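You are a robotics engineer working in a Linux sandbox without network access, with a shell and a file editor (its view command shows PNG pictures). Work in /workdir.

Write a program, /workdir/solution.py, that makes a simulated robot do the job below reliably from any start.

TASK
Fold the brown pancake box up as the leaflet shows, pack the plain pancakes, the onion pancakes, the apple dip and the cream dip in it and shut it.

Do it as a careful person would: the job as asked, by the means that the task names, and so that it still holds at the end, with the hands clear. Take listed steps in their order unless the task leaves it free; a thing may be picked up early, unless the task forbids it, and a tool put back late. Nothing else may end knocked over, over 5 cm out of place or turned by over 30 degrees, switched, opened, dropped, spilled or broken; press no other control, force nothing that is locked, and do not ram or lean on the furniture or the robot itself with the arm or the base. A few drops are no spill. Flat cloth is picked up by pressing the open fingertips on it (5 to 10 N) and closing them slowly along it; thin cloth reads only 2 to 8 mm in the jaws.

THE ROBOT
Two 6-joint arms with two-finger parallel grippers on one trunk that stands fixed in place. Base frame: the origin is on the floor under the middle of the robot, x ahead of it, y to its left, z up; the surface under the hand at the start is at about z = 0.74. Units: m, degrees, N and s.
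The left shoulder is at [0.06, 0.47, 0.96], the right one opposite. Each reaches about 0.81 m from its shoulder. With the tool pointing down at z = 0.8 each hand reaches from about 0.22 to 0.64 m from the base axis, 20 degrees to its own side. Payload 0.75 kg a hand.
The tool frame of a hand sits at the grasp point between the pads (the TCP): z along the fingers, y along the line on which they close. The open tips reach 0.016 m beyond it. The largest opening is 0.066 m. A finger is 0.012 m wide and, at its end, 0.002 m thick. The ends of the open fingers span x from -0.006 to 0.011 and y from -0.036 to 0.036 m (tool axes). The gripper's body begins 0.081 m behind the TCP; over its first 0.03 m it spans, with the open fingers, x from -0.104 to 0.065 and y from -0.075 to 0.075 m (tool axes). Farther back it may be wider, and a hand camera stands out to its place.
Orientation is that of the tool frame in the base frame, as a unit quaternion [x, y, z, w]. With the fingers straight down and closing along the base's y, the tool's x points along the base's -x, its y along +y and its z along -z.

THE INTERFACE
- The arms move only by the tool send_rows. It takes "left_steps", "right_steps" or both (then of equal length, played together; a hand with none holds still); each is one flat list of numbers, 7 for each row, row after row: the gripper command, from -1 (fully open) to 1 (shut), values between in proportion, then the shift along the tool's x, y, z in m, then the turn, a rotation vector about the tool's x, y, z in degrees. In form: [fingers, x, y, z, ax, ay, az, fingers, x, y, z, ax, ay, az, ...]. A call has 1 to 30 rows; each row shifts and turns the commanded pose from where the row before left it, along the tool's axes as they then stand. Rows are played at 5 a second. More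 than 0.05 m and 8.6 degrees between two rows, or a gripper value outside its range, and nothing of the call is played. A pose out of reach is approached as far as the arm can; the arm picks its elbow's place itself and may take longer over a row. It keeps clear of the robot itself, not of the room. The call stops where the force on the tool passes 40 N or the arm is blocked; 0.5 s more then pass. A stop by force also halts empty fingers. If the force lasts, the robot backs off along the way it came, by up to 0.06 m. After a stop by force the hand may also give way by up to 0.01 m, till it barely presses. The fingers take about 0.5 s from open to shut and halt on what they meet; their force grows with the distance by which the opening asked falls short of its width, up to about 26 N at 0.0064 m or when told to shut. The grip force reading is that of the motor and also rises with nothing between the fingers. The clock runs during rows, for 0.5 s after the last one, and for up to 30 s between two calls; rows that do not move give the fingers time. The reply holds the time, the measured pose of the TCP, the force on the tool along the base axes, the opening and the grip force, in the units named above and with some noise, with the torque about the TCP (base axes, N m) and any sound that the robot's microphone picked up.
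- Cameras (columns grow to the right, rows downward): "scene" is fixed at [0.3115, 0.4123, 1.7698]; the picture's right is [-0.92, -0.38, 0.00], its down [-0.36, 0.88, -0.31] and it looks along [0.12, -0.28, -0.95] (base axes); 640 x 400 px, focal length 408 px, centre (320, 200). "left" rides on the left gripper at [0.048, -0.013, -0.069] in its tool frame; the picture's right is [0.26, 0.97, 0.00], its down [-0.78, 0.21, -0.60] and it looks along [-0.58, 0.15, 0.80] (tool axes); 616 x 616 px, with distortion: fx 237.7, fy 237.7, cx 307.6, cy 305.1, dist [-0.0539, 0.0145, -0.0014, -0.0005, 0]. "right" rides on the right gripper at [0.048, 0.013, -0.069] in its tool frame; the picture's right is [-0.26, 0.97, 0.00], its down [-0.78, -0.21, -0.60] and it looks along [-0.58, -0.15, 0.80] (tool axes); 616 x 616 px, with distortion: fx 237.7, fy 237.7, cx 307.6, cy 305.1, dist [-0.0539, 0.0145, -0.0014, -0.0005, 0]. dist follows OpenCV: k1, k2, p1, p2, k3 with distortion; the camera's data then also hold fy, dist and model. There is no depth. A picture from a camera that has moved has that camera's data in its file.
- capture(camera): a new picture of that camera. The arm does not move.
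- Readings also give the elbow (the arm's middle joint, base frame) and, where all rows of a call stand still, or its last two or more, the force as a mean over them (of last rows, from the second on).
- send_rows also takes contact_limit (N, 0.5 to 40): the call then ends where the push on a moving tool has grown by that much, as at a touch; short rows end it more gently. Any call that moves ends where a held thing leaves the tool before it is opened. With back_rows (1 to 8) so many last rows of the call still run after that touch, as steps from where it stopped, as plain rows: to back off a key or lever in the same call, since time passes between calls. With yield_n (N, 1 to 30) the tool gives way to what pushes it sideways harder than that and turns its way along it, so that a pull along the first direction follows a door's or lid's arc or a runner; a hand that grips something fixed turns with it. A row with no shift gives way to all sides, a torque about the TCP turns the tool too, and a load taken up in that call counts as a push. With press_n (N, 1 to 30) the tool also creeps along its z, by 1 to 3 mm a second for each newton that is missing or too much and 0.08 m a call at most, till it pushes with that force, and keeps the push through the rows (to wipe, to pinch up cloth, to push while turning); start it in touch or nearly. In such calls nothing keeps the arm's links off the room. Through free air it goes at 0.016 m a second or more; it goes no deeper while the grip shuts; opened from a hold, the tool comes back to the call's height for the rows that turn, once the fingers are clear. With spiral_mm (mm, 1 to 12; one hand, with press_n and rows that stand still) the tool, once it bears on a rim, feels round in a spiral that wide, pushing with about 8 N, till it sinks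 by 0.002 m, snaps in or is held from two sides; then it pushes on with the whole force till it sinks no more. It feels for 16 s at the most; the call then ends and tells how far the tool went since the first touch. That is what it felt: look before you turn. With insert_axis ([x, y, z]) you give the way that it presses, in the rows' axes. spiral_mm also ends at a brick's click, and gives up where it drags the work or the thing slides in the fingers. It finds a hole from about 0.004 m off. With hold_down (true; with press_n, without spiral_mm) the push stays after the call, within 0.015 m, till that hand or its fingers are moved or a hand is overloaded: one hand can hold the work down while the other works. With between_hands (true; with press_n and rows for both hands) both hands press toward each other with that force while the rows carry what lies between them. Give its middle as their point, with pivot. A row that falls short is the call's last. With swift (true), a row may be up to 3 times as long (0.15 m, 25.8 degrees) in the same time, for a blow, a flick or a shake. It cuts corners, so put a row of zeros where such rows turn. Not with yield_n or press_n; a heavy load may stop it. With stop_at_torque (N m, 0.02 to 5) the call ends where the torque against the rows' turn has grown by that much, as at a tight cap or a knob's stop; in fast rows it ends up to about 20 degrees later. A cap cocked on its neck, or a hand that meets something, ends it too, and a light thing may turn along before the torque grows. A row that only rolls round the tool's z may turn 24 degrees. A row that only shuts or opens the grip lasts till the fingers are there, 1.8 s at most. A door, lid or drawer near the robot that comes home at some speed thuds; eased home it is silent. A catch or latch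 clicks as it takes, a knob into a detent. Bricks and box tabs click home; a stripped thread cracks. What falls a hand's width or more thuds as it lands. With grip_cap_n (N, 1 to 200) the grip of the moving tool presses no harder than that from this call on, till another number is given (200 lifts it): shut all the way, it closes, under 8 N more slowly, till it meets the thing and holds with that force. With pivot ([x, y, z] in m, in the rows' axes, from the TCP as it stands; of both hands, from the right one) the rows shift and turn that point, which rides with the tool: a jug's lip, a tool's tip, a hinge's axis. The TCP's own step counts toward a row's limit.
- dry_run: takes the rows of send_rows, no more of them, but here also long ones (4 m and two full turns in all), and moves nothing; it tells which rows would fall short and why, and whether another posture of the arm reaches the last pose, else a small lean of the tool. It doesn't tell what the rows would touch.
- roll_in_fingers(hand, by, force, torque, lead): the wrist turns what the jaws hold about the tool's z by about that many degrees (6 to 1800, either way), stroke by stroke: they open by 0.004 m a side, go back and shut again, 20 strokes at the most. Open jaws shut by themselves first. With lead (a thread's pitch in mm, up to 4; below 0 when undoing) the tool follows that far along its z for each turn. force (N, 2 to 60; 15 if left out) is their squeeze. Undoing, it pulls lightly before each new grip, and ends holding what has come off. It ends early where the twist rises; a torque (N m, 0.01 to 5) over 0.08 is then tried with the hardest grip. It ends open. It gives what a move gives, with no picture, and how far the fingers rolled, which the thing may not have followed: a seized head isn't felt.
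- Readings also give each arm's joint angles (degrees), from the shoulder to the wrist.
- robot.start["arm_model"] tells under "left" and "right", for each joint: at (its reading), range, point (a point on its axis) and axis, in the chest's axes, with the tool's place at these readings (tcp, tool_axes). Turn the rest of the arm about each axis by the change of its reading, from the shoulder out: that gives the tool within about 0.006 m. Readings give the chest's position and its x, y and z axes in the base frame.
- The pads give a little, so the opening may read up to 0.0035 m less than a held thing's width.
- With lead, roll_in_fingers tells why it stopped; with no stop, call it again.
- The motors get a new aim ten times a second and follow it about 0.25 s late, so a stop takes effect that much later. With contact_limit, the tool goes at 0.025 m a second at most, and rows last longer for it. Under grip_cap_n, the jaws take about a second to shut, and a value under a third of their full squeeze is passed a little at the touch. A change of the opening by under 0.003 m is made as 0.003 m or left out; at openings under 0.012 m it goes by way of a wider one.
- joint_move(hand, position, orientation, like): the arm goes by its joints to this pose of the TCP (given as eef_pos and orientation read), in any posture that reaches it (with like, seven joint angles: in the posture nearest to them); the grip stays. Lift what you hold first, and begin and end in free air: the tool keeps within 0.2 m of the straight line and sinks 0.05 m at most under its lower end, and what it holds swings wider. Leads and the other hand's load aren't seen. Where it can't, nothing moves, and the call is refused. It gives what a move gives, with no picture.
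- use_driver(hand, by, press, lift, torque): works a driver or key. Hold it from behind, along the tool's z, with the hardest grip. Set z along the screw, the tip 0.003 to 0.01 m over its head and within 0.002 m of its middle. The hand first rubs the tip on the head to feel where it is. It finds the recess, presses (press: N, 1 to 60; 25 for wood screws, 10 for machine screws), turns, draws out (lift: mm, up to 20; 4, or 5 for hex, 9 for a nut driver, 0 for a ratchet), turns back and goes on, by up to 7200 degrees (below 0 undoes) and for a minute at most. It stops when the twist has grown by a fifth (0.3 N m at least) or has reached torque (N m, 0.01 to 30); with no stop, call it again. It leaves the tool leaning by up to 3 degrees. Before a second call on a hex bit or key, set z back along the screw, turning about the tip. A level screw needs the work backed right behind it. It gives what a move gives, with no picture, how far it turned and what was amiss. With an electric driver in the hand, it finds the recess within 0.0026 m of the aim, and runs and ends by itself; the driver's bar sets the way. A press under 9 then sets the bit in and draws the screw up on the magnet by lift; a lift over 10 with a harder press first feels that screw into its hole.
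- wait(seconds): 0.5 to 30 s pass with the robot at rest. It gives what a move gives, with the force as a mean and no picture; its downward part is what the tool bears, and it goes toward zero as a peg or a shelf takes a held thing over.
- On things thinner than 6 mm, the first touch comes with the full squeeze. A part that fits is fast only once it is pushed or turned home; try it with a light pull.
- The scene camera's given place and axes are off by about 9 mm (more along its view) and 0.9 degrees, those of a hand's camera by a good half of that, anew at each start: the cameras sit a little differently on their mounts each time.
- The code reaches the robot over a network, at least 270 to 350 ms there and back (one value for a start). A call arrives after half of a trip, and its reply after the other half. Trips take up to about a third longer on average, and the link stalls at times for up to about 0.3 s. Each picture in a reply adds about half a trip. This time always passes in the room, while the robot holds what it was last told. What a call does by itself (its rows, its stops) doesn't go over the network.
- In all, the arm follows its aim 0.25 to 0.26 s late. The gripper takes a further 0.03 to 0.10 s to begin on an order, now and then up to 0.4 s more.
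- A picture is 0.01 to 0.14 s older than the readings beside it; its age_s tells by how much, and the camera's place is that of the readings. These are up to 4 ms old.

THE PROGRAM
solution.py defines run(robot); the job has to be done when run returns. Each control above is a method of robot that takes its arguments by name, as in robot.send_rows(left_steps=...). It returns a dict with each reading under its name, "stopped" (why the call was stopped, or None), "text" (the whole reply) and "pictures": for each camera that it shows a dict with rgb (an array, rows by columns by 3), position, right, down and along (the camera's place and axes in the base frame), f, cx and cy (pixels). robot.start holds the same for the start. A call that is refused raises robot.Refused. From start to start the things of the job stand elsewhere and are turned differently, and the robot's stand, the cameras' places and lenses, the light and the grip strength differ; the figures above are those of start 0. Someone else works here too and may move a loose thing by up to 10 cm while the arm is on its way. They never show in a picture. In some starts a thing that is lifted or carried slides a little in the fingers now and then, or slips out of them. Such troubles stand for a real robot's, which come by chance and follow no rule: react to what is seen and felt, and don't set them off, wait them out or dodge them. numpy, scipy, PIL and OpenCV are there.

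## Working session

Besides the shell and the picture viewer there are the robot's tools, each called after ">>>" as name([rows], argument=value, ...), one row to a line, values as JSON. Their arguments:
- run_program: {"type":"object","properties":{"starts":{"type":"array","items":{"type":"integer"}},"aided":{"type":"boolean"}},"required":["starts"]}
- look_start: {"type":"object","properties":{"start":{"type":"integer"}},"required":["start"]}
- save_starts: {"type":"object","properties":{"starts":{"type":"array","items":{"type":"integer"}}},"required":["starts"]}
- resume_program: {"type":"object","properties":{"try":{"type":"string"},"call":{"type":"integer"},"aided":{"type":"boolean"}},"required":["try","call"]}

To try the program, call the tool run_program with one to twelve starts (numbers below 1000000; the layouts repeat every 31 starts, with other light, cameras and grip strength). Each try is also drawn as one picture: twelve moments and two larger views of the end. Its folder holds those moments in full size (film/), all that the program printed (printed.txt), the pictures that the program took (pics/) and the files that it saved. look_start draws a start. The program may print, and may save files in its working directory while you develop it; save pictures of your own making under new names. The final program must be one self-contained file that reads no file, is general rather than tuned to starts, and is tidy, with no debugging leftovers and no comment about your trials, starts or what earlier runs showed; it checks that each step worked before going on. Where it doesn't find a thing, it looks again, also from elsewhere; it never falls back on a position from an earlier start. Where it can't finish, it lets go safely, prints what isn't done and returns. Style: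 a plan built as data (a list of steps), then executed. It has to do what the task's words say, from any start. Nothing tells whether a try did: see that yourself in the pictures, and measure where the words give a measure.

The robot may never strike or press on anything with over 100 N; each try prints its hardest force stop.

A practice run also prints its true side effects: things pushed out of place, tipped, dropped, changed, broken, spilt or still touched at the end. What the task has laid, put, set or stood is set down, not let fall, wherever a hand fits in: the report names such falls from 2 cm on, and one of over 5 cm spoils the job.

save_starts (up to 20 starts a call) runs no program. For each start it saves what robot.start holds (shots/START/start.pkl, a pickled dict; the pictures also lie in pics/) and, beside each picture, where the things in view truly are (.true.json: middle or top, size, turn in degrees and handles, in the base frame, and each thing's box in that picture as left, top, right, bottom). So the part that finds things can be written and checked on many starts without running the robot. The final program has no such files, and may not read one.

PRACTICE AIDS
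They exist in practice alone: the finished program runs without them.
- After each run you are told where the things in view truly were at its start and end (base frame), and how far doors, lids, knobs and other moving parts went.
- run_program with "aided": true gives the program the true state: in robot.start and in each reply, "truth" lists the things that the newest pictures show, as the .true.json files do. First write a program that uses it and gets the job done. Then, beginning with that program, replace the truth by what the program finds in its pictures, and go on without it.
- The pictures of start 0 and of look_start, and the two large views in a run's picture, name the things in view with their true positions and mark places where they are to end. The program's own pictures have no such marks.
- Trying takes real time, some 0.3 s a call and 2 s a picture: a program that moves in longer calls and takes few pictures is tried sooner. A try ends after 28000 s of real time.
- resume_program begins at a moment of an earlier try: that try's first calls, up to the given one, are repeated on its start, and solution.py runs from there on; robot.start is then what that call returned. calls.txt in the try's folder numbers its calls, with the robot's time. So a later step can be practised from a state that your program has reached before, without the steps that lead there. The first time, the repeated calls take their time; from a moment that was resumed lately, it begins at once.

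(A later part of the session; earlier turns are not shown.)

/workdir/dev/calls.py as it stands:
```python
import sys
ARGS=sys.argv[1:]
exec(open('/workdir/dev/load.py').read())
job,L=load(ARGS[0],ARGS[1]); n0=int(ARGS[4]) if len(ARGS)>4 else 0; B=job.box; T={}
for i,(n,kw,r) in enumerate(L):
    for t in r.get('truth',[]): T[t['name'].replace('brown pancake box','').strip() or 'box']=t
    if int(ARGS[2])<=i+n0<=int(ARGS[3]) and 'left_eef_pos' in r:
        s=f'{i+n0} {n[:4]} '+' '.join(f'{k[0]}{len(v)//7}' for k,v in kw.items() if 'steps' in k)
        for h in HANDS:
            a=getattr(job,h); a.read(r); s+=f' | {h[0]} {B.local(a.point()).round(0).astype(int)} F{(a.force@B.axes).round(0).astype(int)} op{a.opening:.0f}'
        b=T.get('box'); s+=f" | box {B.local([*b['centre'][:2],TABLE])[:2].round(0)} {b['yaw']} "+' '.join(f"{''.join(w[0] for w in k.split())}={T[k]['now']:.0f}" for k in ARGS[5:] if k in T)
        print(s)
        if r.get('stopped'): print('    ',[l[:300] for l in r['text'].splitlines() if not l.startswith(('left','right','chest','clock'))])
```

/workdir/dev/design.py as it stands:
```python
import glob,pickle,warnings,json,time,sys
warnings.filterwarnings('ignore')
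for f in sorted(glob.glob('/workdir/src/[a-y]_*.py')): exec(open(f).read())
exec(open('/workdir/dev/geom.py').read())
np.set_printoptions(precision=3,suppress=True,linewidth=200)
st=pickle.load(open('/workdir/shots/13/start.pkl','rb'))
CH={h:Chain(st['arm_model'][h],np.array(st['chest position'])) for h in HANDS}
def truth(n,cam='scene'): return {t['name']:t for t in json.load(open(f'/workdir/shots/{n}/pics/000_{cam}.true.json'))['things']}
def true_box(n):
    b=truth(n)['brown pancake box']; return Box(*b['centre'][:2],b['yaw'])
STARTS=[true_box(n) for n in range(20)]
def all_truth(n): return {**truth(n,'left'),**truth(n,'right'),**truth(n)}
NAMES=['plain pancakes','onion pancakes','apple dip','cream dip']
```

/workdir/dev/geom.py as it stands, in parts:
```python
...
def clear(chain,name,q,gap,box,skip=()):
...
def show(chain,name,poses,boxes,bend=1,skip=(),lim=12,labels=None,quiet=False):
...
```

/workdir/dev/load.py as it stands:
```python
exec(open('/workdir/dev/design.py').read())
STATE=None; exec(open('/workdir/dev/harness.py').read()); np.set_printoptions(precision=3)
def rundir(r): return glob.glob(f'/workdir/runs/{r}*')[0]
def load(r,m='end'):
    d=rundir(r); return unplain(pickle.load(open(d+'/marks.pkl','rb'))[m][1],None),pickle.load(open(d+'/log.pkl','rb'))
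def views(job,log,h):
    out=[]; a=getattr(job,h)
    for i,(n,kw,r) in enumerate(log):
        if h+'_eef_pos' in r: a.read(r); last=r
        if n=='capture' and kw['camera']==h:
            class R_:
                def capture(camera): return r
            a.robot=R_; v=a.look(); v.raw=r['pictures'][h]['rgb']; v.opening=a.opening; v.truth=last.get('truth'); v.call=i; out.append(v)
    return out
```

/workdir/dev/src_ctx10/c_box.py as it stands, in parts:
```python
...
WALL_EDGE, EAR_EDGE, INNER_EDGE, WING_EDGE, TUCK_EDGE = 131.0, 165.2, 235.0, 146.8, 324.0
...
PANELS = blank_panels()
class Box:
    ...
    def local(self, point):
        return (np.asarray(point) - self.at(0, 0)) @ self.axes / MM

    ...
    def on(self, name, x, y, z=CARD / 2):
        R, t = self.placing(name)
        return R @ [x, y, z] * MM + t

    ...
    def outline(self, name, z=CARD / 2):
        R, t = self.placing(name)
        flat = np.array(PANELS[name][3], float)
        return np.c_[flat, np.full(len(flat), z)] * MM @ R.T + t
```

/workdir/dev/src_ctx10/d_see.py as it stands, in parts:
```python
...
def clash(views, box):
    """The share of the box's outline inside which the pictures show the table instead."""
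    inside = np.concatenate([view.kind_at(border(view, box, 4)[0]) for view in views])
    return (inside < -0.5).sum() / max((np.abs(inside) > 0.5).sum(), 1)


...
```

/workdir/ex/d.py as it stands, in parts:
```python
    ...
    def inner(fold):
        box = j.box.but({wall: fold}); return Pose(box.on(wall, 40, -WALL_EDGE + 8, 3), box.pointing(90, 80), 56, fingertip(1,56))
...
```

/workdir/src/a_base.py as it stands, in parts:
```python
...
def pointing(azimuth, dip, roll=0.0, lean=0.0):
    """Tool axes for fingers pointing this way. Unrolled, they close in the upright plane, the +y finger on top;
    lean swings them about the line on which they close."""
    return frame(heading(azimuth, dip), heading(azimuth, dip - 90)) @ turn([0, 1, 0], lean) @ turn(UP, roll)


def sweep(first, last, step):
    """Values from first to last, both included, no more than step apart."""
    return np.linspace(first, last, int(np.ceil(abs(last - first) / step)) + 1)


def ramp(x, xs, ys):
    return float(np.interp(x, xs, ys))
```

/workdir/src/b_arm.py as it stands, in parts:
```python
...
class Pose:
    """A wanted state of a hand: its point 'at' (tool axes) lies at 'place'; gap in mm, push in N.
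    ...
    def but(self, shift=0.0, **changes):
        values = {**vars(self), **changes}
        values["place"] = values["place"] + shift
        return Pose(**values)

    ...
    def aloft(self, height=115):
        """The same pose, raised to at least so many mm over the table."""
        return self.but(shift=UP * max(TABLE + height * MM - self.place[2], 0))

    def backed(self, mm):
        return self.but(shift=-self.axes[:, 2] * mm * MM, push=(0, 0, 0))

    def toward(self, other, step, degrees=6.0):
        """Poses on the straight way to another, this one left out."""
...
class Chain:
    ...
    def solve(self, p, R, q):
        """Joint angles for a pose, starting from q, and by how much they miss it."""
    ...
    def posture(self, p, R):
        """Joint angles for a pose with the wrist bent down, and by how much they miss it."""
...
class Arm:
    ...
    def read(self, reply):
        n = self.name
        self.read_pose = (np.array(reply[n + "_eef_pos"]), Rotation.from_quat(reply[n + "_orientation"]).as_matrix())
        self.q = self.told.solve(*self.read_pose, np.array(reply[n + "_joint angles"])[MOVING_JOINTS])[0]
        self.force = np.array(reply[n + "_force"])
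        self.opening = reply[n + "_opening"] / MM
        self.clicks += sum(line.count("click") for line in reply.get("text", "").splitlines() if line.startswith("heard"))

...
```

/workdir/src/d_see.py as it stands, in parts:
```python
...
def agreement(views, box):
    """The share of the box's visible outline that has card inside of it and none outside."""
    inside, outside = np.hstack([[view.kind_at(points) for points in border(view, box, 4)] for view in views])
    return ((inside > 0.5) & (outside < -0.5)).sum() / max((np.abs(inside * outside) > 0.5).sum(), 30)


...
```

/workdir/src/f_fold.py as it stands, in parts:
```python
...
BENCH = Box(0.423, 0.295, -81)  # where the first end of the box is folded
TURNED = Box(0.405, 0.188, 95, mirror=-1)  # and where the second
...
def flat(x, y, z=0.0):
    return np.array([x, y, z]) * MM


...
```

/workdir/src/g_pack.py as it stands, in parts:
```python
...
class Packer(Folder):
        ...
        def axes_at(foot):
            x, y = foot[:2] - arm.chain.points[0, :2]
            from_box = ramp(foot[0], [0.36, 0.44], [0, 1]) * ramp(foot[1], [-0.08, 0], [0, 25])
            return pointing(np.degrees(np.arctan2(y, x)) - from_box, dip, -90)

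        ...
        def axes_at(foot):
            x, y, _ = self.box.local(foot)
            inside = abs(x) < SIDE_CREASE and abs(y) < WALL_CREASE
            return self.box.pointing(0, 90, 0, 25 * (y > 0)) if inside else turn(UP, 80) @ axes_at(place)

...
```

```bash
cd /workdir; cut -c1-185 runs/061_start1/printed.txt | sed -n 1,175p
```

```text
== 0 find the flat box #0 t=0 d(-58,-29,-34) 
calib [ -0.05  -0.26   0.03   1.21   0.85  -0.29  -1.87  -1.52   0.42  -3.21  -0.35   0.22   0.01 -10.9   -1.65  -0.06] 1583
left agree [1.   0.98 0.99 0.98 1.   0.97 1.   0.99] box 0.339482618800748 0.2981376055945904 -124.06499066765942
calib [-0.13 -0.17 -0.54  4.34 -2.6   0.59 -1.96  2.86 -4.51  6.9   0.33 -0.14  0.09  1.37 38.72 -2.69] 1435
right agree [0.99 1.   0.99 0.99 1.   1.  ] box 0.3384988743984327 0.3139177877758828 -122.75520306186108
twist -1.3097876057983342 shift [-16.87  -9.21   0.  ]
== 1 lift the left back ear #34 t=85 d(-4,4,0) 
  fit [ 1.7 -0.7 -0.1] [0.2 0.3 0.1] 106 agree 0.96
#39 pinched l(-167,93,-0) e(-1.9,-0.9,-0.2) F(-3,4,13) op59.7 | d(-6,2,0) 
#40 raised l(-143,92,51) e(-1.9,-1.6,-0.6) F(-2,-6,13) op59.3 | d(-5,2,0) lbe=51
#41 eased l(-161,92,29) e(-1.5,-1.9,0.1) F(-1,-2,-0) op58.5 | d(-5,2,0) lbe=26
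#43 off l(-151,93,107) e(0.3,-1.2,-0.3) F(-2,1,-8) op65.9 | d(-5,2,0) lbe=23
  fit [ 0.2 -3.3  0.7] [0.2 0.2 0.1] 444 agree 1.00 left back ear 24+-2
#49 looked l(-201,-178,223) e(0.2,-0.4,2.7) F(-0,0,4) op65.9 | d(-5,5,-1) lbe=23
== 2 raise the back wall #49 t=121 d(-5,5,-1) lbe=23
#51 around l(-129,105,25) e(-2.6,-0.9,-0.3) F(-11,14,-8) op44.1 | d(-5,5,-1) lbe=23
#52 gripped l(-126,106,27) e(0.3,-0.0,1.6) F(-6,9,0) op2.0 | d(-2,1,-1) lbe=41
#56 turned l(-126,105,28) e(1.1,-0.9,1.9) F(0,-3,7) op2.0 | d(-0,5,-3) lbe=38
#57 10 40 l(-127,100,34) e(0.3,-1.2,-0.3) F(-1,12,-6) op2.0 | d(0,7,-1) tilt1 bw=7 lbe=40
#58 25 27 l(-133,95,36) e(-0.7,-0.8,0.1) F(-1,10,-6) op2.0 | d(0,7,-1) tilt3 bw=19 fw=3 lbe=28
#59 45 7 l(-136,92,35) e(-0.0,-0.4,0.5) F(1,-2,5) op2.0 | d(1,5,-2) tilt5 bw=37 fw=4 lbe=9
#60 62 0 l(-136,86,39) e(0.2,-0.6,0.5) F(-1,10,-8) op2.0 | d(-2,-1,-4) tilt5 bw=54 fw=4 lbe=4
#64 hold r(211,-24,2) e(0.6,-0.0,-0.7) F(7,-8,20) op60.1 | d(-3,-4,-4) tilt2 bw~60 fw~1 lbe=3 riw=2 row=-2 rwt=2
#66 eased l(-137,75,37) e(-1.2,-4.0,-2.2) F(0,-13,5) op2.0 | d(-4,-6,-4) tilt1 bw~70 fw~1 lbe=7 riw=2 row=-2
#68 released l(-182,-11,115) e(0.0,-0.1,-0.1) F(-3,9,-6) op29.6 | d(-4,-6,-4) bw~55 fw~1 lbe=11
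  fit [-9.4 -1.4 -4.2] [0.2 0.2 0.1] 216 agree 0.99 back wall 55+-0
#72 looked l(-199,-25,120) e(-0.0,0.1,0.2) F(1,1,3) op65.9 | d(-4,4,0) bw~55 fw~1 lbe=11
== 3 lift the left inner wall #72 t=179 d(-4,4,0) bw~55 fw~1 lbe=11
  fit [1.8 0.2 0.2] [0.6 0.3 0.2] 43 agree 0.96 back wall 56+-1
#77 pinched l(-241,-32,-1) e(-3.1,-0.5,-0.6) F(-2,3,19) op65.5 | d(-7,2,0) bw~55 fw~1 lbe=11 liw=2
#78 raised l(-218,-33,52) e(-4.1,-0.6,0.6) F(-6,-5,19) op60.8 | d(-7,2,0) bw~55 fw~1 lbe=11 liw=53
#79 eased l(-237,-32,30) e(-5.1,-0.5,0.6) F(-2,7,6) op60.5 | d(-7,2,0) bw~55 fw~1 lbe=11 liw=29
#81 off l(-223,-33,106) e(0.1,-0.9,-1.7) F(-1,-1,-8) op65.9 | d(-7,2,0) bw~55 fw~1 lbe=11 liw=24
  fit [-2.1  2.3 -0.2] [0.2 0.2 0.1] 210 agree 0.99 left inner 21+-1 back wall 54+-1
#85 looked l(-197,-20,119) e(0.5,-1.3,-0.6) F(4,-8,2) op65.9 | d(-4,4,0) bw~55 fw~1 lbe=11 liw=24
== 4 lift the front wall #85 t=214 d(-4,4,0) bw~55 fw~1 lbe=11 liw=24
  fit [-0.9 -0.2  0.5] [0.2 0.6 0.1] 63 agree 0.96 back wall 54+-8
#90 pinched l(56,-135,-1) e(1.5,-4.3,-0.8) F(1,-2,24) op61.6 | d(-5,2,-0) bw=55
#91 raised l(57,-117,47) e(1.7,-3.4,1.5) F(-6,-11,26) op60.1 | d(-5,2,-0) bw=55 fw=47
#92 eased l(57,-131,26) e(1.9,-4.4,1.4) F(3,2,12) op60.1 | d(-5,2,-0) bw=55 fw=24
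#94 off l(54,-120,101) e(-0.6,-0.9,-2.5) F(0,-0,-8) op65.9 | d(-5,2,-0) bw=55 fw=21
  fit [-1.6 -0.2 -0.5] [0.2 0.2 0.1] 186 agree 1.00 front wall 19+-1 back wall 54+-1
#98 looked l(-199,-21,119) e(0.6,-0.7,-1.5) F(4,-8,1) op65.9 | d(-5,4,0) bw~55 fw~21 lbe=11 liw=24
== 5 raise the front wall #98 t=253 d(-5,4,0) bw~55 fw~21 lbe=11 liw=24
#100 behind l(56,-139,15) e(1.5,-1.2,-0.4) F(3,1,5) op44.1 | d(-5,4,0) bw=55 fw=21
#102 bent l(58,-38,39) e(3.0,-4.5,-0.3) F(-7,-9,6) op44.1 | d(-4,12,-2) bw=55 fw=125
#104 eased l(56,-86,61) e(1.3,-0.4,-0.6) F(9,7,-6) op44.1 | d(-4,12,-2) bw=55 fw=70
  fit [ 7.5  1.1 -1.8] [0.5 0.2 0.1] 172 agree 0.98 front wall 66+-1 back wall 55+-1
#110 looked l(-198,-36,119) e(0.1,-1.9,-1.0) F(4,-8,2) op65.9 | d(-4,4,0) bw~55 fw~64 lbe=11 liw=24
== 6 crease the front wall #110 t=293 d(-4,4,0) bw~55 fw~64 lbe=11 liw=24
#112 behind l(56,-113,52) e(1.2,-0.4,-0.2) F(1,1,4) op44.1 | d(-4,4,0) bw=55 fw=64
#113 over l(57,-34,34) e(1.6,-6.0,-1.1) F(-7,-12,9) op44.5 | d(-4,4,0) bw=55 fw=137 lfe=-2 rfe=-2
#114 press l(56,-31,31) e(1.3,-4.4,-3.1) F(-3,-9,21) op43.7 | d(-4,4,0) bw=55 fw=143 lfe=-11 rfe=-11
#115 press l(56,-30,29) e(1.4,-3.9,-3.8) F(-1,-8,19) op43.7 | d(-4,4,0) bw=55 fw=146 lfe=-19 rfe=-19
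#116 press l(57,-29,27) e(1.5,-3.7,-4.0) F(-4,-10,21) op43.7 | d(-4,4,0) bw=55 fw=148 lfe=-26 rfe=-26
#117 press l(56,-28,25) e(1.3,-3.7,-3.8) F(-2,-9,25) op43.7 | d(-4,4,0) bw=55 fw=150 lfe=-32 rfe=-32
#118 press l(57,-27,24) e(1.6,-3.8,-3.9) F(-1,-10,26) op43.7 | d(-4,4,0) bw=55 fw=152 lfe=-41 rfe=-41
#119 press l(56,-25,21) e(1.4,-3.2,-5.2) F(-2,-8,22) op43.3 | d(-4,4,0) bw=55 fw=156 lfe=-56 rfe=-56
#120 press l(56,-24,18) e(1.3,-2.8,-6.6) F(-0,-5,17) op43.3 | d(-4,4,0) bw=55 fw=161 lfe=-71 rfe=-71
#120 bent l(56,-24,18) e(1.3,-2.8,-6.6) F(-0,-5,17) op43.3 | d(-4,4,0) bw=55 fw=161 lfe=-71 rfe=-71
#122 eased l(56,-85,61) e(1.3,0.7,-0.4) F(8,9,-6) op44.1 | d(-4,4,0) bw=55 fw=93 lfe=-34 rfe=-34
  fit [-0.1 -0.3 -0.2] [0.5 0.2 0.1] 169 agree 0.94 front wall 95+-0 left front ear -33+-1 back wall 55+-1
#128 looked l(-200,-23,120) e(0.3,-2.1,0.2) F(4,-8,2) op65.9 | d(-5,4,0) bw~55 fw~93 lbe=11 lfe=-34 liw=24 rfe=-34
== 7 crease the back wall #128 t=342 d(-5,4,0) bw~55 fw~93 lbe=11 lfe=-34 liw=24 rfe=-34
#130 behind l(-133,175,95) e(1.6,-1.9,-0.0) F(-1,4,2) op0.0 | d(-5,4,0) fw~93 bw=55 lbe=11 rfe=-34
#132 over l(-79,33,43) e(-1.1,4.0,4.2) F(-1,8,7) op0.0 | d(-5,4,0) fw~93 bw=136 rbe=-2 rfe=-34
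#133 press l(-79,29,37) e(-1.1,1.4,0.3) F(-1,8,23) op0.0 | d(-5,4,0) fw~93 bw=143 lbe=-11 lfe=-34 rbe=-10
#134 press l(-79,27,33) e(-1.0,0.2,-2.0) F(-1,5,20) op0.0 | d(-5,4,0) fw~93 bw=147 lbe=-23 lfe=-34 rbe=-22
#135 press l(-79,25,31) e(-0.9,-0.2,-2.7) F(-0,11,20) op0.0 | d(-5,4,0) fw~93 bw=150 lbe=-31 lfe=-34 rbe=-30
#136 press l(-79,24,29) e(-1.0,-0.5,-3.5) F(0,13,21) op0.0 | d(-5,4,0) fw~93 bw=152 lbe=-41 lfe=-34 rbe=-40
#137 press l(-79,22,25) e(-0.9,-1.4,-5.7) F(0,4,19) op0.0 | d(-5,4,0) fw~93 bw=156 lbe=-55 lfe=-34 l=-4 rbe=-55
#138 press l(-79,20,22) e(-1.0,-2.2,-7.2) F(0,10,15) op0.0 | d(-5,4,0) fw~93 bw=160 lbe=-70 lfe=-34 l=-10
#139 press l(-79,20,21) e(-1.0,-1.9,-6.7) F(1,16,17) op0.0 | d(-5,3,0) fw~93 bw=161 lbe=-73 lfe=-34 l=-12
#139 bent l(-79,20,21) e(-1.0,-1.9,-6.7) F(1,16,17) op0.0 | d(-5,3,0) fw~93 bw=161 lbe=-73 lfe=-34 l=-12
#141 eased l(-134,111,138) e(0.9,-2.6,-0.1) F(4,-14,3) op0.0 | d(-5,1,1) bw~96 fw~92 lbe=-37 liw=24 rbe=-37 rfe=-34
  fit [-2.5  0.6  0.9] [0.4 0.2 0.1] 166 agree 0.96 back wall 96+-0 left back ear -37+-0 front wall 93+-0
#146 looked l(-199,-15,120) e(0.9,-0.9,0.3) F(3,-6,1) op65.9 | d(-4,4,0) bw~96 fw~92 lbe=-37 lfe=-34 liw=24 rbe=-37 rfe=-34
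== 8 swing in the left back ear #146 t=388 d(-4,4,0) bw~96 fw~92 lbe=-37 lfe=-34 liw=24 rbe=-37 rfe=-34
#148 behind l(-121,112,48) e(-11.4,8.0,7.6) F(-5,7,9) op0.0 | d(-4,4,0) fw~92 bw=88 lbe=-36 liw=24 rbe=-37 rfe=-34
#151 swung l(-54,45,20) e(1.3,-0.0,4.7) F(-3,-6,5) op0.0 | d(9,4,2) bw=83 fw=92 lbe=151 rbe=-37 rfe=-34
#152 eased l(-117,19,12) e(0.9,-1.7,-0.6) F(3,-7,5) op0.0 | d(9,4,2) bw~83 fw~92 lbe=84 lfe=-34 liw=22 rbe=-37 rfe=-34
== 9 swing in the left front ear #153 t=418 d(9,4,2) bw~83 fw~92 lbe=84 lfe=-34 liw=22 rbe=-37 rfe=-34
#155 behind l(-111,-108,38) e(0.6,-2.3,-0.4) F(-1,-0,5) op0.0 | d(9,4,2) bw~83 fw=92 lbe=84 lfe=-32 liw=22 rbe=-37 rfe=-34
#158 swung l(-55,-45,16) e(0.3,1.2,-0.1) F(0,9,-8) op0.0 | d(9,4,2) bw~83 fw=84 lbe=84 lfe=148 liw=22 rbe=-37 rfe=-34
#159 eased l(-118,-23,14) e(0.7,-1.5,-0.4) F(-0,10,-8) op0.0 | d(9,4,2) bw~83 fw=84 lbe=84 lfe=82 liw=22 rbe=-37 rfe=-34
  fit [  2.6 -12.4   2. ] [0.4 0.2 0.1] 167 agree 1.00 left back ear 90+-8 left front ear 89+-8 front wall 85+-0 back wall 83+-0
#164 looked l(-212,-16,121) e(1.1,-2.1,0.6) F(3,-8,2) op65.9 | d(-4,3,0) bw~83 fw~84 lbe=84 lfe=82 liw=22 rbe=-37 rfe=-34
== 10 square the left back ear #164 t=449 d(-4,3,0) bw~83 fw~84 lbe=84 lfe=82 liw=22 rbe=-37 rfe=-34
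#168 nipped l(-101,18,30) e(-0.8,-1.4,0.2) F(-3,-8,4) op2.0 | d(-5,3,0) fw~84 bw=83 lbe=91 lfe=82 liw=22 rfe=-34
== 11 square the left front ear #171 t=472 d(-5,3,0) bw~83 fw~84 lbe=84 lfe=82 liw=22 rbe=-37 rfe=-34
#174 nipped l(-101,-21,30) e(-0.9,-0.5,-0.3) F(1,4,6) op2.0 | d(-5,3,0) bw~83 fw=84 lbe=84 lfe=90 liw=22 rbe=-37 rfe=-34
== 12 stand the long walls upright for the left end #177 t=482 d(-5,3,0) bw~83 fw~84 lbe=84 lfe=82 liw=22 rbe=-37 rfe=-34
#179 behind l(57,-100,60) e(2.4,-0.2,0.5) F(1,2,6) op43.7 | d(-5,3,0) bw=83 fw=84 lfe=82 rbe=-37 rfe=-34
#180 bent l(57,-69,50) e(2.0,-2.2,-0.1) F(3,3,1) op44.1 | d(-5,3,0) bw=83 fw=92 lfe=82 rbe=-37 rfe=-34
#182 eased l(57,-86,61) e(2.2,-0.5,-0.1) F(10,7,-5) op43.7 | d(-5,3,0) bw=83 fw=92 lfe=82 rbe=-37 rfe=-34
#187 behind l(-133,126,132) e(1.8,-1.7,-0.2) F(-3,17,-6) op0.0 | d(-5,3,0) bw~83 fw~92 lbe=84 rbe=-37 rfe=-34
#188 bent l(-134,79,145) e(0.7,-0.5,0.3) F(-2,14,-6) op0.0 | d(-5,3,0) bw~89 fw~92 lbe=84 liw=22 rbe=-37 rfe=-34
#190 eased l(-134,111,138) e(1.3,-2.3,0.6) F(3,-14,3) op0.0 | d(-5,3,0) bw~89 fw~92 lbe=84 liw=22 rbe=-37 rfe=-34
  fit [ 0.5  0.3 -0.1] [0.4 0.1 0.1] 198 agree 0.95 front wall 93+-0 back wall 90+-0
#195 looked l(-197,-22,121) e(2.6,-1.2,1.1) F(1,-0,2) op65.9 | d(-4,3,0) bw~89 fw~92 lbe=84 lfe=82 liw=22 rbe=-37 rfe=-34
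== 13 raise the left outer wall #195 t=525 d(-4,3,0) bw~89 fw~92 lbe=84 lfe=82 liw=22 rbe=-37 rfe=-34
#199 raised l(-96,-19,108) e(-0.1,0.5,0.6) F(-2,3,5) op0.0 | d(-2,3,0) tilt9 bw~87 fw~87 lbe=89 lfe=89 liw=25 low=88 lwt=3 rbe=-37 rfe=-34 row=6 rwt=2
#200 over l(-62,-20,79) e(0.5,0.4,2.3) F(-3,-6,13) op0.0 | d(-4,4,0) bw~88 fw=88 lbe=90 lfe=90 liw=67 low=90 lwt=14 rfe=-34
#201 ironed l(-57,-20,73) e(2.6,0.3,1.4) F(-0,-2,29) op0.0 | d(-4,4,0) bw=88 fw=88 lbe=90 lfe=90 liw=34 low=90 lwt=81
#202 off l(-117,-22,99) e(2.7,-2.0,-1.3) F(1,-1,-8) op0.0 | d(-4,4,0) bw~88 fw~88 lbe=85 lfe=85 liw=34 low=51 lwt=42 rbe=-37 rfe=-34
== 14 roll the left inner wall down #202 t=554 d(-4,4,0) bw~88 fw~88 lbe=85 lfe=85 liw=34 low=51 lwt=42 rbe=-37 rfe=-34
#205 rolled l(-64,-20,30) e(1.8,-0.2,1.3) F(-5,-8,3) op44.5 | d(-4,4,0) bw=86 fw=86 lbe=90 lfe=90 liw=58 low=90 lwt=80 rfe=-34
#206 low l(-75,-20,20) e(2.1,0.0,1.3) F(-4,-6,4) op39.4 | d(-4,4,0) bw=86 fw=86 lbe=90 lfe=90 liw=63 low=90 lwt=92 rfe=-34
#207 STOP stopped in row 4 (left hand): the held thing left the tool; the commanded pose is now the measured one
#209 closed l(-93,-19,25) e(1.6,0.7,0.5) F(4,4,-1) op23.8 | d(-4,4,0) bw~87 fw=86 lbe=90 lfe=90 liw=102 low=89 lwt=72 rbe=-37 rfe=-34
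#210 squeezed l(-95,-18,26) e(-0.1,1.6,1.1) F(3,3,4) op15.6 | d(-4,4,0) bw~87 fw=86 lbe=90 lfe=90 liw=112 low=90 lwt=68 rbe=-37 rfe=-34
#212 NOTE heard: click, click
#212 seated l(-102,-19,21) e(-2.5,1.3,3.8) F(-2,-4,22) op8.6 | d(-4,4,0) bw~87 fw=86 lbe=90 lfe=90 liw=101 low=90 lwt=80 rbe=-37 rfe=-34
#214 off l(-101,-32,112) e(-0.6,-1.3,-2.8) F(-1,-0,-9) op39.4 | d(-4,4,0) bw~88 fw~88 lbe=90 lfe=90 liw=100 low=90 lwt=79 rbe=-37 rfe=-34
== 15 press the left tabs home #214 t=583 d(-4,4,0) bw~88 fw~88 lbe=90 lfe=90 liw=100 low=90 lwt=79 rbe=-37 rfe=-34
#219 press l(-97,-15,65) e(0.6,0.3,1.1) F(-1,-4,23) op43.3 | d(-4,4,0) bw~88 fw=88 lbe=90 lfe=90 liw=90 low=90 lwt=90 rfe=-34
#220 press l(-97,-15,65) e(0.7,0.4,1.0) F(1,-0,30) op43.3 | d(-4,4,0) bw~88 fw=88 lbe=90 lfe=90 liw=90 low=90 lwt=91 rfe=-34
== 16 turn the box round #222 t=599 d(-4,4,0) bw~88 fw~88 lfe=90 liw=89 low=90 lwt=90 rbe=-37 rfe=-34
  fit [-1.3  3.  -1.8] [0.3 0.2 0.1] 113 agree 0.91
#230 looked l(-197,-25,121) e(-1.1,0.4,1.1) F(0,0,3) op65.5 | d(-2,5,1) bw=88 fw=88 lbe=90 lfe=90 liw=89 low=90 lwt=90
#233 gripped l(-100,-20,37) e(-0.5,-0.1,1.1) F(-1,-4,2) op8.6 | d(-3,5,1) bw=88 fw=88 lbe=90 lfe=90 liw=90 low=90 lwt=91 rfe=-34
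#236 carried l(-102,-19,40) e(-1.8,0.8,-1.8) F(-10,-10,-4) op8.6 | d(-0,4,0) bw=88 fw=88 lbe=90 lfe=90 liw=90 low=90 lwt=91
#239 down l(-100,-30,94) e(-0.0,0.8,-1.5) F(-2,-1,-7) op30.4 | d(-1,5,0) bw=88 fw=88 lbe=90 lfe=90 liw=90 low=90 lwt=89
  fit [ 3.9 -2.6 -0.1] [0.2 0.2 0.1] 212 agree 0.98 left back ear -38+-1 left front ear -34+-0
#245 looked l(-204,-17,122) e(-1.2,-1.5,2.3) F(0,-1,3) op65.9 | d(-4,2,0) bw=88 fw=88 rbe=-37 rfe=-34
== 17 lift the right inner wall #245 t=657 d(-4,2,0) bw=88 fw=88 rbe=-37 rfe=-34
#248 hold r(86,-15,62) e(0.0,1.4,-1.3) F(-0,-1,33) op60.1 | d(-4,2,0) bw=88 fw=88 lbe=90 lfe=90 liw=85 low=90 lwt=95
  fit [ 0.1 -0.5 -0.3] [0.7 0.2 0.2] 33 agree 1.00
#253 pinched l(-241,-31,-0) e(-3.6,1.1,-0.5) F(-3,3,16) op65.5 | d(-7,2,0) bw~88 fw=88 lbe=90 lfe=90 liw=85 low=90 lwt=95 rfe=-34
#254 raised l(-219,-31,52) e(-4.5,1.4,0.7) F(-8,7,20) op60.8 | d(-7,2,0) bw~88 fw=88 lbe=90 lfe=90 liw=85 low=90 lwt=95 rfe=-34 riw=51 rwt=2
#255 eased l(-237,-31,29) e(-5.1,1.2,0.5) F(2,-5,8) op60.8 | d(-7,2,0) bw~88 fw=88 lbe=90 lfe=90 liw=85 low=90 lwt=95 rfe=-34 riw=27
#257 off l(-224,-31,107) e(-0.9,0.9,-0.1) F(-1,-0,-8) op65.5 | d(-7,2,0) bw~88 fw=88 lbe=90 lfe=90 liw=85 low=90 lwt=95 rfe=-34 riw=24
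  fit [-0.3  3.2  0.4] [0.2 0.2 0.1] 196 agree 0.98 left inner 23+-1
#261 looked l(-197,-23,121) e(-0.2,-1.8,1.4) F(1,-2,4) op65.5 | d(-4,2,0) bw=88 fw=88 lbe=90 lfe=90 liw=85 low=90 lwt=95 riw=24
== 18 swing in the right back ear #261 t=701 d(-4,2,0) bw=88 fw=88 lbe=90 lfe=90 liw=85 low=90 lwt=95 riw=24
#263 STOP stopped in row 14 (left hand): the force on the tool passed its limit at 65 N (the readings are from after the stop); the commanded pose is now the measured one
Could not swing in the right back ear: the right arm's move was refused: row 1 steps farther than a row can; nothing moved.
  fit [ 1.   2.2 -0.6] [0.2 0.2 0.1] 305 agree 0.82
#281 looked l(-394,81,222) e(-1.1,-1.3,2.2) F(0,-1,5) op65.5 | d(-6,4,-0) bw~88 fw~88 lwt=94 rbe=-31 rfe=-34 riw=24
== 18' swing in the right back ear #281 t=744 d(-6,4,-0) bw~88 fw~88 lwt=94 rbe=-31 rfe=-34 riw=24
#284 hold r(86,-14,62) e(0.4,1.5,-0.7) F(3,0,33) op60.1 | d(-6,4,-0) bw=88 fw=88 lbe=90 lfe=90 liw=85 low=90 lwt=94
#286 behind l(-110,111,37) e(-1.1,2.0,1.0) F(-2,5,6) op0.0 | d(-6,4,-0) bw~88 fw=88 lbe=90 lfe=90 liw=85 low=90 lwt=94 rbe=-26
#289 swung l(-56,46,17) e(-1.3,-0.5,-0.8) F(-2,5,2) op0.0 | d(-6,4,-0) bw=88 fw=88 lbe=90 lfe=90 liw=85 low=90 lwt=94 rbe=162
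#290 eased l(-118,23,17) e(-0.1,0.3,-0.8) F(2,-10,-9) op0.0 | d(-6,4,-0) bw~88 fw~88 lbe=90 lfe=90 liw=85 low=90 lwt=94 rbe=90 rfe=-34 riw=24
== 19' swing in the right front ear #291 t=779 d(-6,4,-0) bw~88 fw=88 lbe=90 lfe=90 liw=85 low=90 lwt=94 rbe=90 riw=24
#293 behind l(-112,-107,37) e(-0.2,0.7,0.5) F(-2,7,4) op0.0 | d(-6,4,-0) bw~88 fw=88 lbe=90 lfe=90 liw=85 low=90 lwt=94 rfe=-32
#296 swung l(-56,-44,17) e(-1.3,2.6,-0.3) F(-4,8,5) op0.0 | d(-6,4,-0) bw~88 fw=89 lbe=90 lfe=90 liw=85 low=90 lwt=94 rbe=90 rfe=162
#297 eased l(-118,-21,17) e(-0.1,1.5,-0.5) F(-1,6,-1) op0.0 | d(-6,4,-0) bw~88 fw~88 lbe=90 lfe=90 liw=85 low=90 lwt=94 rbe=90 rfe=90 riw=24
  fit [ 2.1  2.3 -0.3] [0.2 0.2 0.1] 172 agree 0.99 left back ear 89+-8 left front ear 88+-8
#302 looked l(-198,-17,120) e(-0.2,-0.0,0.1) F(1,1,3) op65.9 | d(-4,2,-0) bw=88 fw=89 lbe=90 lfe=90 liw=85 low=90 lwt=94 riw=24
== 20' square the right back ear #302 t=811 d(-4,2,-0) bw=88 fw=89 lbe=90 lfe=90 liw=85 low=90 lwt=94 riw=24
#305 nipped l(-100,20,28) e(0.2,0.7,-1.9) F(1,-4,5) op2.0 | d(-4,2,-0) bw~89 fw~89 lbe=90 lfe=90 liw=85 low=90 lwt=94 rbe=91 rfe=90 riw=24
== 21' square the right front ear #308 t=826 d(-4,2,-0) bw~89 fw=89 lbe=90 lfe=90 liw=85 low=90 lwt=94 rfe=90 riw=24
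#311 nipped l(-100,-20,30) e(0.1,0.4,0.0) F(-2,0,6) op2.0 | d(-4,2,-0) bw~89 fw~89 lbe=90 lfe=90 liw=85 low=90 lwt=94 rbe=90 rfe=91 riw=24
== 22' stand the long walls upright for the right end #314 t=838 d(-4,2,-0) bw=89 fw=89 lbe=90 lfe=90 liw=85 low=90 lwt=94 rfe=90 riw=24
== 23' raise the right outer wall #314 t=838 d(-4,2,-0) bw=89 fw=89 lbe=90 lfe=90 liw=85 low=90 lwt=94 rfe=90 riw=24
#318 raised l(-97,-20,108) e(-1.3,0.1,0.3) F(-2,6,4) op0.0 | d(-4,2,-0) bw~89 fw~89 lbe=90 lfe=90 liw=85 low=90 lwt=94 rbe=90 rfe=90 riw=44 row=73 rwt=10
#319 over l(-64,-21,79) e(-1.4,-0.6,2.0) F(-3,9,9) op0.0 | d(-4,2,-0) bw~89 fw=89 lbe=90 lfe=90 liw=85 low=90 lwt=94 rbe=90 rfe=90 riw=66 row=90 rwt=15
#320 ironed l(-60,-20,72) e(-0.0,0.2,0.4) F(-0,6,27) op0.0 | d(-4,2,-0) bw~89 fw=89 lbe=90 lfe=90 liw=85 low=90 lwt=94 rbe=90 rfe=90 riw=34 row=90 rwt=82
#321 off l(-119,-20,99) e(1.1,0.4,-0.9) F(-0,-10,-9) op0.0 | d(-4,2,-0) bw~89 fw~89 lbe=90 lfe=90 liw=85 low=90 lwt=94 rbe=90 rfe=90 riw=33 row=50 rwt=42
== 24' roll the right inner wall down #321 t=863 d(-4,2,-0) bw~89 fw~89 lbe=90 lfe=90 liw=85 low=90 lwt=94 rbe=90 rfe=90 riw=33 row=50 rwt=42
#324 rolled l(-64,-19,30) e(1.7,0.9,1.2) F(-6,9,4) op45.2 | d(-4,2,-0) bw~89 fw=89 lbe=90 lfe=90 liw=85 low=90 lwt=94 rbe=90 rfe=90 riw=58 row=90 rwt=82
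#325 low l(-75,-19,20) e(1.7,1.0,1.1) F(-7,8,3) op39.4 | d(-4,2,-0) bw~89 fw=89 lbe=90 lfe=90 liw=85 low=90 lwt=94 rbe=90 rfe=90 riw=62 row=89 rwt=94
#326 STOP stopped in row 4 (left hand): the held thing left the tool; the commanded pose is now the measured one
Could not roll the right inner wall down: the right arm's move was refused: row 1 steps farther than a row can; nothing moved.
  fit [1.2 1.7 1.2] [0.2 0.1 0.1] 281 agree 0.78
#344 looked l(-396,90,222) e(-0.7,-1.0,2.5) F(-0,-1,5) op65.9 | d(-6,4,-0) bw~89 fw~89 lwt=94 rbe=88 rfe=88 riw=56 row=52 rwt=50
== 23'' raise the right outer wall #344 t=912 d(-6,4,-0) bw~89 fw~89 lwt=94 rbe=88 rfe=88 riw=56 row=52 rwt=50
#347 hold r(87,-15,62) e(0.7,0.9,-0.8) F(4,2,33) op60.1 | d(-6,4,-0) bw=89 fw=89 lbe=90 lfe=90 liw=85 low=90 lwt=95
#351 raised l(-96,-19,108) e(0.0,1.5,0.3) F(-3,9,4) op0.0 | d(-6,4,-0) bw~89 fw~89 lbe=90 lfe=90 liw=86 low=90 lwt=95 rfe=88 riw=56 row=52 rwt=50
#352 over l(-63,-19,78) e(-0.1,1.1,1.0) F(-1,7,6) op0.0 | d(-6,4,-0) bw~89 fw~89 lbe=90 lfe=90 liw=86 low=90 lwt=95 rbe=88 rfe=88 riw=61 row=51 rwt=54
#353 ironed l(-63,-18,71) e(-3.1,1.8,-0.6) F(-3,9,26) op0.0 | d(-6,5,-0) bw~89 fw~89 lbe=90 lfe=90 liw=85 low=90 lwt=95 rbe=92 rfe=92 riw=72 row=52 rwt=48
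#354 off l(-120,-20,100) e(0.3,0.4,-0.5) F(1,-10,-9) op0.0 | d(-6,5,-0) bw~89 fw~89 lbe=90 lfe=90 liw=86 low=90 lwt=95 rfe=90 riw=56 row=50 rwt=50
== 24'' roll the right inner wall down #354 t=947 d(-6,5,-0) bw~89 fw~89 lbe=90 lfe=90 liw=86 low=90 lwt=95 rfe=90 riw=56 row=50 rwt=50
#357 rolled l(-67,-20,30) e(-0.6,-0.4,1.4) F(-7,10,3) op44.9 | d(-6,5,-0) bw~89 fw~89 lbe=90 lfe=90 liw=86 low=90 lwt=95 rbe=90 rfe=90 riw=73 row=90 rwt=67
```

```bash
cd /workdir
python3 dev/calls.py 061 8 146 149 0 'left back ear' 'back wall' | cut -c1-200;  python3 dev/calls.py 061 18 261 265 0 'right back ear' 'lid' 'right lid wing'| cut -c1-200
cat > /tmp/t.py <<'E'
exec(open('/workdir/dev/load.py').read())
for mk in ('8','18'):
    job,L=load('061',mk); box=job.box; print(mk,{k:round(v) for k,v in box.folds.items() if abs(v)>1})
    ear='left back ear'
    def pose_at(box):
        fold=box.folds[ear]
        axes = box.pointing(ramp(fold, [-50, -20, 0, 130, 160], [-2, -10, -10, 10, 20]), ramp(fold, [0, 90], [43, 52]),lean=ramp(fold, [0, 90], [0, 20]))
        spot = ramp(fold, [-45, 0], [-138, -150]), ramp(fold, [-45, -10], [104, 85])
        return Pose(box.on(ear, *spot, -ramp(fold, [0, 50], [12, 4])), axes, 0)
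    p=pose_at(box.but({ear:box.folds[ear]-20})); print(box.local(p.place), [box.local(c).round(0) for c in box.outline(ear)])
    ab=p.backed(70).aloft(); P=[ab.but(shift=box.axes@flat(0,-80))]
    for k in (ab,p.backed(70),p): P+=P[-1].toward(k,14)
    show(job.left.chain,'left',P,[box]*len(P))
E
python3 /tmp/t.py
```

```text
147 send l13 | l [-158   23  116] F[ 3 -9  2] op0 | r [208   1   5] F[ 0  1 19] op60 | box [-4.  3.] -86.0 lbe=-37 bw=161
148 send l13 | l [-121  112   48] F[-5  7  9] op0 | r [208   1   5] F[ 0  1 20] op60 | box [-4.  3.] -86.0 lbe=-36 bw=88
149 send l30 | l [-124   26   16] F[-10  10  -4] op0 | r [208   0   5] F[ 1  0 20] op60 | box [-5.  0.] -85.0 lbe=70 bw=88
262 send l13 | l [-160   30  116] F[ -1 -10  -6] op0 | r [ 83 -14  66] F[ 0  0 32] op60 | box [-4. -1.] 95.0 rbe=-37 l=0 rlw=0
263 send l14 | l [-112  110   48] F[0 1 1] op0 | r [ 87 -20  65] F[-13 -15  -4] op60 | box [ 1. -7.] 94.0 rbe=-37 l=0 rlw=0
     ['stops so far: 1, the hardest at 65 N', 'stopped in row 14 (left hand): the force on the tool passed its limit at 65 N (the readings are from after the stop); the commanded pose is now the measu
264 send l1 | l [-113  109   48] F[0 1 2] op0 | r [ 87 -20  65] F[-12 -14  -2] op60 | box [ 1. -7.] 94.0 rbe=-37 l=0 rlw=0
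265 send l3 | l [-112  109   50] F[-2  1 10] op23 | r [ 87 -20  65] F[-10 -12  -3] op60 | box [ 1. -7.] 94.0 rbe=-31 l=0 rlw=0
8 {'front wall': 93, 'back wall': 96, 'left front ear': -33, 'left back ear': -37, 'left inner': 21, 'right front ear': -26, 'right back ear': -26}
[-109.31   104.105   40.643] [array([-100.,   69.,    3.]), array([-149.,  106.,    8.]), array([-152.,  107.,   12.]), array([-152.,  103.,   51.]), array([-132.,   87.,   61.]), array([-100.,   62.,   62.])]
    0 q [-21  24 109  45  72 136]  
    1 q [-21  26 106  45  73 137]  
    2 q [-20  28 103  45  74 139]  
    3 q [-20  30 100  45  75 140]  
    4 q [-19  31  96  45  75 142]  
    5 q [-19  33  92  45  76 143]  
    6 q [-18  35  89  45  77 145]  
    7 q [-18  37  89  45  76 143]  
    8 q [-18  38  89  45  75 142]  
    9 q [-17  39  90  46  73 142]  
   10 q [-16  40  91  47  71 141]  
   11 q [-15  41  91  48  70 140]  left back ear:5(tip)
   12 q [-14  42  92  49  68 140]  left back ear:0(tip)
   13 q [-12  43  92  50  66 139]  left back ear:0(tip)
18 {'front wall': 90, 'back wall': 90, 'left front ear': -34, 'left back ear': -38, 'left inner': 23, 'right front ear': 90, 'right back ear': 90, 'right outer': 90, 'right rim': 90, 'right inner': 90}
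[-108.598  108.643   36.224] [array([-100.,   69.,    3.]), array([-149.,  107.,    3.]), array([-151.,  109.,    7.]), array([-151.,  110.,   46.]), array([-132.,   94.,   59.]), array([-100.,   69.,   62.])]
    0 q [ -6  10 133  60  55 -44]  
    1 q [ -6   9 136  61  55 -45]  
    2 q [ -6   7 139  62  54 -46]  
    3 q [ -6   5 142  62  54 -47]  
    4 q [ -6   3 144  63  54 -48]  
    5 q [ -6   1 147  63  53 -49]  
    6 q [ -6  -1 150  64  53 -50]  
    7 q [ -6   2 150  66  52 -53]  
    8 q [ -6   5 150  68  51 -57]  
    9 q [ -6   7 151  70  50 -60]  
   10 q [ -3  10 151  74  48 -63]  
   11 q [  0  13 150  79  47 -66]  left back ear:10(tip)
   12 q [  2  15 150  84  46 -69]  left back ear:3(tip) left wing:12(rail)
   13 q [  5  18 149  89  45 -72]  left back ear:0(tip) left wing:11(rail)
   14 q [  8  21 149  93  44 -75]  left back ear:0(tip) left wing:8(finger)
```

```bash
cd /workdir && cat > dev/t_ear2.py <<'E'
exec(open('/workdir/dev/design.py').read())
import itertools
def state(st,ear,f):
    F={'front wall':90,'back wall':90,'left inner':23,ear:f}
    if st.mirror<0: F.update({'right front ear':90,'right back ear':90,'right outer':90,'right rim':90,'right inner':90})
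    return st.but(F)
def mk(end,axes_at,z=85,lead=20):
    ear,s=f'left {end} ear',{'front':-1,'back':1}[end]
    def pose_at(box):
        fold=box.folds[ear]; inner=box.but({ear:max(fold,0)})
        y=s*ramp(fold,[-45,-10],[z,85])
        outward=box.on(ear,-EAR_EDGE,y)-inner.on(ear,-EAR_EDGE,y)
        return Pose(inner.on(ear,-150,y,-ramp(fold,[0,50],[12,4]))+outward,axes_at(box,fold),0)
    return ear,pose_at
def old(end,axes_at):
    ear,s=f'left {end} ear',{'front':-1,'back':1}[end]
    def pose_at(box):
        fold=box.folds[ear]
        spot = ramp(fold, [-45, 0], [-138, -150]), s * ramp(fold, [-45, -10], [104, 85])
        return Pose(box.on(ear, *spot, -ramp(fold, [0, 50], [12, 4])), axes_at(box,fold), 0)
    return ear,pose_at
def ev(ear,pose_at,st,f,lead=20):
    box=state(st,ear,f); p=pose_at(box.but({ear:f-lead})); ab=p.backed(70).aloft(); P=[ab]
    for k in (p.backed(70),p): P+=P[-1].toward(k,14)
    n=len(P); P+=[pose_at(box.but({ear:g})) for g in sweep(f-lead,30,10)]
    w={}; q=None
    for i,p in enumerate(P):
        q,m=CH['left'].posture(p.tcp,p.axes) if q is None else CH['left'].solve(p.tcp,p.axes,q)
        c=clear(CH['left'],'left',q,0,box); L=CH['left'].limits
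        c['lim']=(min((q-L[:,0]).min(),(L[:,1]-q).min(),abs(q[4])-10) if m<.002 else -9,)
        for k,v in c.items():
            if k==ear and i>=n: continue
            k='ear' if k==ear else 'box' if k in PANELS else k
            w[k]=min(w.get(k,999),v[0])
    return ' '.join(f'{k} {w[k]:.0f}' for k in ('ear','box','guard','shoulder','easel','lim'))
BACK=lambda box,fold: box.pointing(ramp(fold, [-50, -20, 0, 130, 160], [-2, -10, -10, 10, 20]), ramp(fold, [0, 90], [43, 52]),lean=ramp(fold, [0, 90], [0, 20]))
FRONT=lambda box,fold: box.pointing(ramp(fold, [-45, 0, 150], [5, -5, -22]), ramp(fold, [0, 150], [62, 56]),ramp(fold, [-30, 80], [80, 0]))
if __name__=='__main__':
  for name,(ear,pa) in [('old back',old('back',BACK)),('new back',mk('back',BACK)),('old front',old('front',FRONT)),('new front',mk('front',FRONT)),('new front z104',mk('front',FRONT,104))]:
    for st in (BENCH,TURNED):
        print(name,'BT'[st.mirror<0],' | '.join(f'{f}: '+ev(ear,pa,st,f) for f in (-12,-25,-40)))
E
python3 dev/t_ear2.py
```

```text
old back B -12: ear 5 box 8 guard 141 shoulder 216 easel 115 lim 25 | -25: ear 0 box 8 guard 141 shoulder 216 easel 115 lim 25 | -40: ear 0 box 8 guard 141 shoulder 216 easel 111 lim 25
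old back T -12: ear 5 box 8 guard 30 shoulder 36 easel 204 lim 25 | -25: ear 0 box 8 guard 34 shoulder 40 easel 204 lim 26 | -40: ear 0 box 8 guard 34 shoulder 38 easel 204 lim 26
new back B -12: ear 17 box 13 guard 141 shoulder 216 easel 101 lim 23 | -25: ear 11 box 13 guard 141 shoulder 216 easel 89 lim 23 | -40: ear 6 box 13 guard 141 shoulder 216 easel 76 lim 22
new back T -12: ear 17 box 13 guard 15 shoulder 23 easel 204 lim 22 | -25: ear 11 box 13 guard 10 shoulder 22 easel 204 lim 22 | -40: ear 6 box 13 guard 5 shoulder 16 easel 204 lim 21
old front B -12: ear 9 box 12 guard 34 shoulder 65 easel 239 lim 24 | -25: ear 6 box 12 guard 30 shoulder 55 easel 239 lim 22 | -40: ear 0 box 12 guard 29 shoulder 51 easel 239 lim 21
old front T -12: ear 9 box 12 guard 174 shoulder 202 easel 86 lim 26 | -25: ear 6 box 12 guard 174 shoulder 202 easel 82 lim 26 | -40: ear 0 box 12 guard 174 shoulder 202 easel 78 lim 26
new front B -12: ear 18 box 12 guard 18 shoulder 50 easel 239 lim 22 | -25: ear 17 box 12 guard 7 shoulder 33 easel 239 lim 20 | -40: ear 14 box 12 guard -1 shoulder 21 easel 239 lim 19
new front T -12: ear 18 box 12 guard 174 shoulder 202 easel 69 lim 26 | -25: ear 17 box 12 guard 174 shoulder 202 easel 53 lim 26 | -40: ear 14 box 12 guard 174 shoulder 202 easel 42 lim 26
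new front z104 B -12: ear 22 box 12 guard 19 shoulder 50 easel 239 lim 24 | -25: ear 25 box 12 guard 8 shoulder 33 easel 239 lim 22 | -40: ear 21 box 12 guard 6 shoulder 21 easel 239 lim 21
new front z104 T -12: ear 22 box 12 guard 174 shoulder 202 easel 73 lim 26 | -25: ear 25 box 12 guard 174 shoulder 202 easel 60 lim 26 | -40: ear 21 box 12 guard 174 shoulder 202 easel 49 lim 26
```

```bash
cd /workdir && cat > /tmp/t.py <<'E'
__name__='m'
exec(open('/workdir/dev/t_ear2.py').read())
def B2(a,d): return lambda box,fold: box.pointing(ramp(fold, [-45, -10, 130, 160], [a, -10, 10, 20]), ramp(fold, [-30,0, 90], [d,43, 52]),lean=ramp(fold, [0, 90], [0, 20]))
def F2(a): return lambda box,fold: box.pointing(ramp(fold, [-45, 0, 150], [a, -5, -22]), ramp(fold, [0, 150], [62, 56]),ramp(fold, [-30, 80], [80, 0]))
for lead in (10,14):
  for z in (104,):
    for a,d in [(-2,43),(4,43),(2,50)]:
        ear,pa=mk('back',B2(a,d),z); print('back',lead,z,a,d,' | '.join(f'{f}: '+ev(ear,pa,TURNED,f,lead).replace('shoulder','sh') for f in (-12,-25,-40)))
    for a in (5,-5,-12):
        ear,pa=mk('front',F2(a),z); print('front',lead,z,a,' | '.join(f'{f}: '+ev(ear,pa,BENCH,f,lead).replace('shoulder','sh') for f in (-12,-25,-40)))
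E
python3 /tmp/t.py
```

```text
back 10 104 -2 43 -12: ear 10 box 13 guard 24 sh 32 easel 202 lim 24 | -25: ear 8 box 13 guard 18 sh 28 easel 202 lim 23 | -40: ear 7 box 13 guard 12 sh 23 easel 202 lim 22
back 10 104 4 43 -12: ear 9 box 13 guard 26 sh 39 easel 202 lim 25 | -25: ear 6 box 13 guard 24 sh 41 easel 202 lim 26 | -40: ear 4 box 13 guard 21 sh 41 easel 202 lim 26
back 10 104 2 50 -12: ear 8 box 13 guard 28 sh 37 easel 202 lim 25 | -25: ear 8 box 13 guard 25 sh 38 easel 202 lim 25 | -40: ear 5 box 13 guard 19 sh 36 easel 202 lim 25
front 10 104 5 -12: ear 9 box 12 guard 29 sh 65 easel 239 lim 25 | -25: ear 13 box 12 guard 16 sh 46 easel 239 lim 23 | -40: ear 15 box 12 guard 6 sh 29 easel 239 lim 22
front 10 104 -5 -12: ear 9 box 12 guard 33 sh 73 easel 239 lim 26 | -25: ear 11 box 12 guard 23 sh 60 easel 239 lim 26 | -40: ear 11 box 12 guard 13 sh 47 easel 239 lim 25
front 10 104 -12 -12: ear 8 box 12 guard 37 sh 79 easel 239 lim 27 | -25: ear 9 box 12 guard 29 sh 70 easel 239 lim 27 | -40: ear 8 box 12 guard 20 sh 60 easel 239 lim 27
back 14 104 -2 43 -12: ear 13 box 13 guard 21 sh 31 easel 202 lim 24 | -25: ear 12 box 13 guard 17 sh 28 easel 202 lim 23 | -40: ear 9 box 13 guard 10 sh 20 easel 202 lim 21
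back 14 104 4 43 -12: ear 11 box 13 guard 26 sh 40 easel 202 lim 25 | -25: ear 10 box 13 guard 25 sh 41 easel 202 lim 26 | -40: ear 5 box 13 guard 18 sh 39 easel 202 lim 25
back 14 104 2 50 -12: ear 12 box 13 guard 28 sh 37 easel 202 lim 25 | -25: ear 10 box 13 guard 24 sh 38 easel 202 lim 25 | -40: ear 7 box 13 guard 16 sh 33 easel 202 lim 24
front 14 104 5 -12: ear 15 box 12 guard 24 sh 59 easel 239 lim 24 | -25: ear 18 box 12 guard 13 sh 41 easel 239 lim 23 | -40: ear 18 box 12 guard 6 sh 26 easel 239 lim 21
front 14 104 -5 -12: ear 14 box 12 guard 30 sh 69 easel 239 lim 26 | -25: ear 15 box 12 guard 20 sh 57 easel 239 lim 26 | -40: ear 13 box 12 guard 11 sh 45 easel 239 lim 25
front 14 104 -12 -12: ear 12 box 12 guard 35 sh 76 easel 239 lim 27 | -25: ear 12 box 12 guard 26 sh 67 easel 239 lim 27 | -40: ear 10 box 12 guard 18 sh 57 easel 239 lim 27
```

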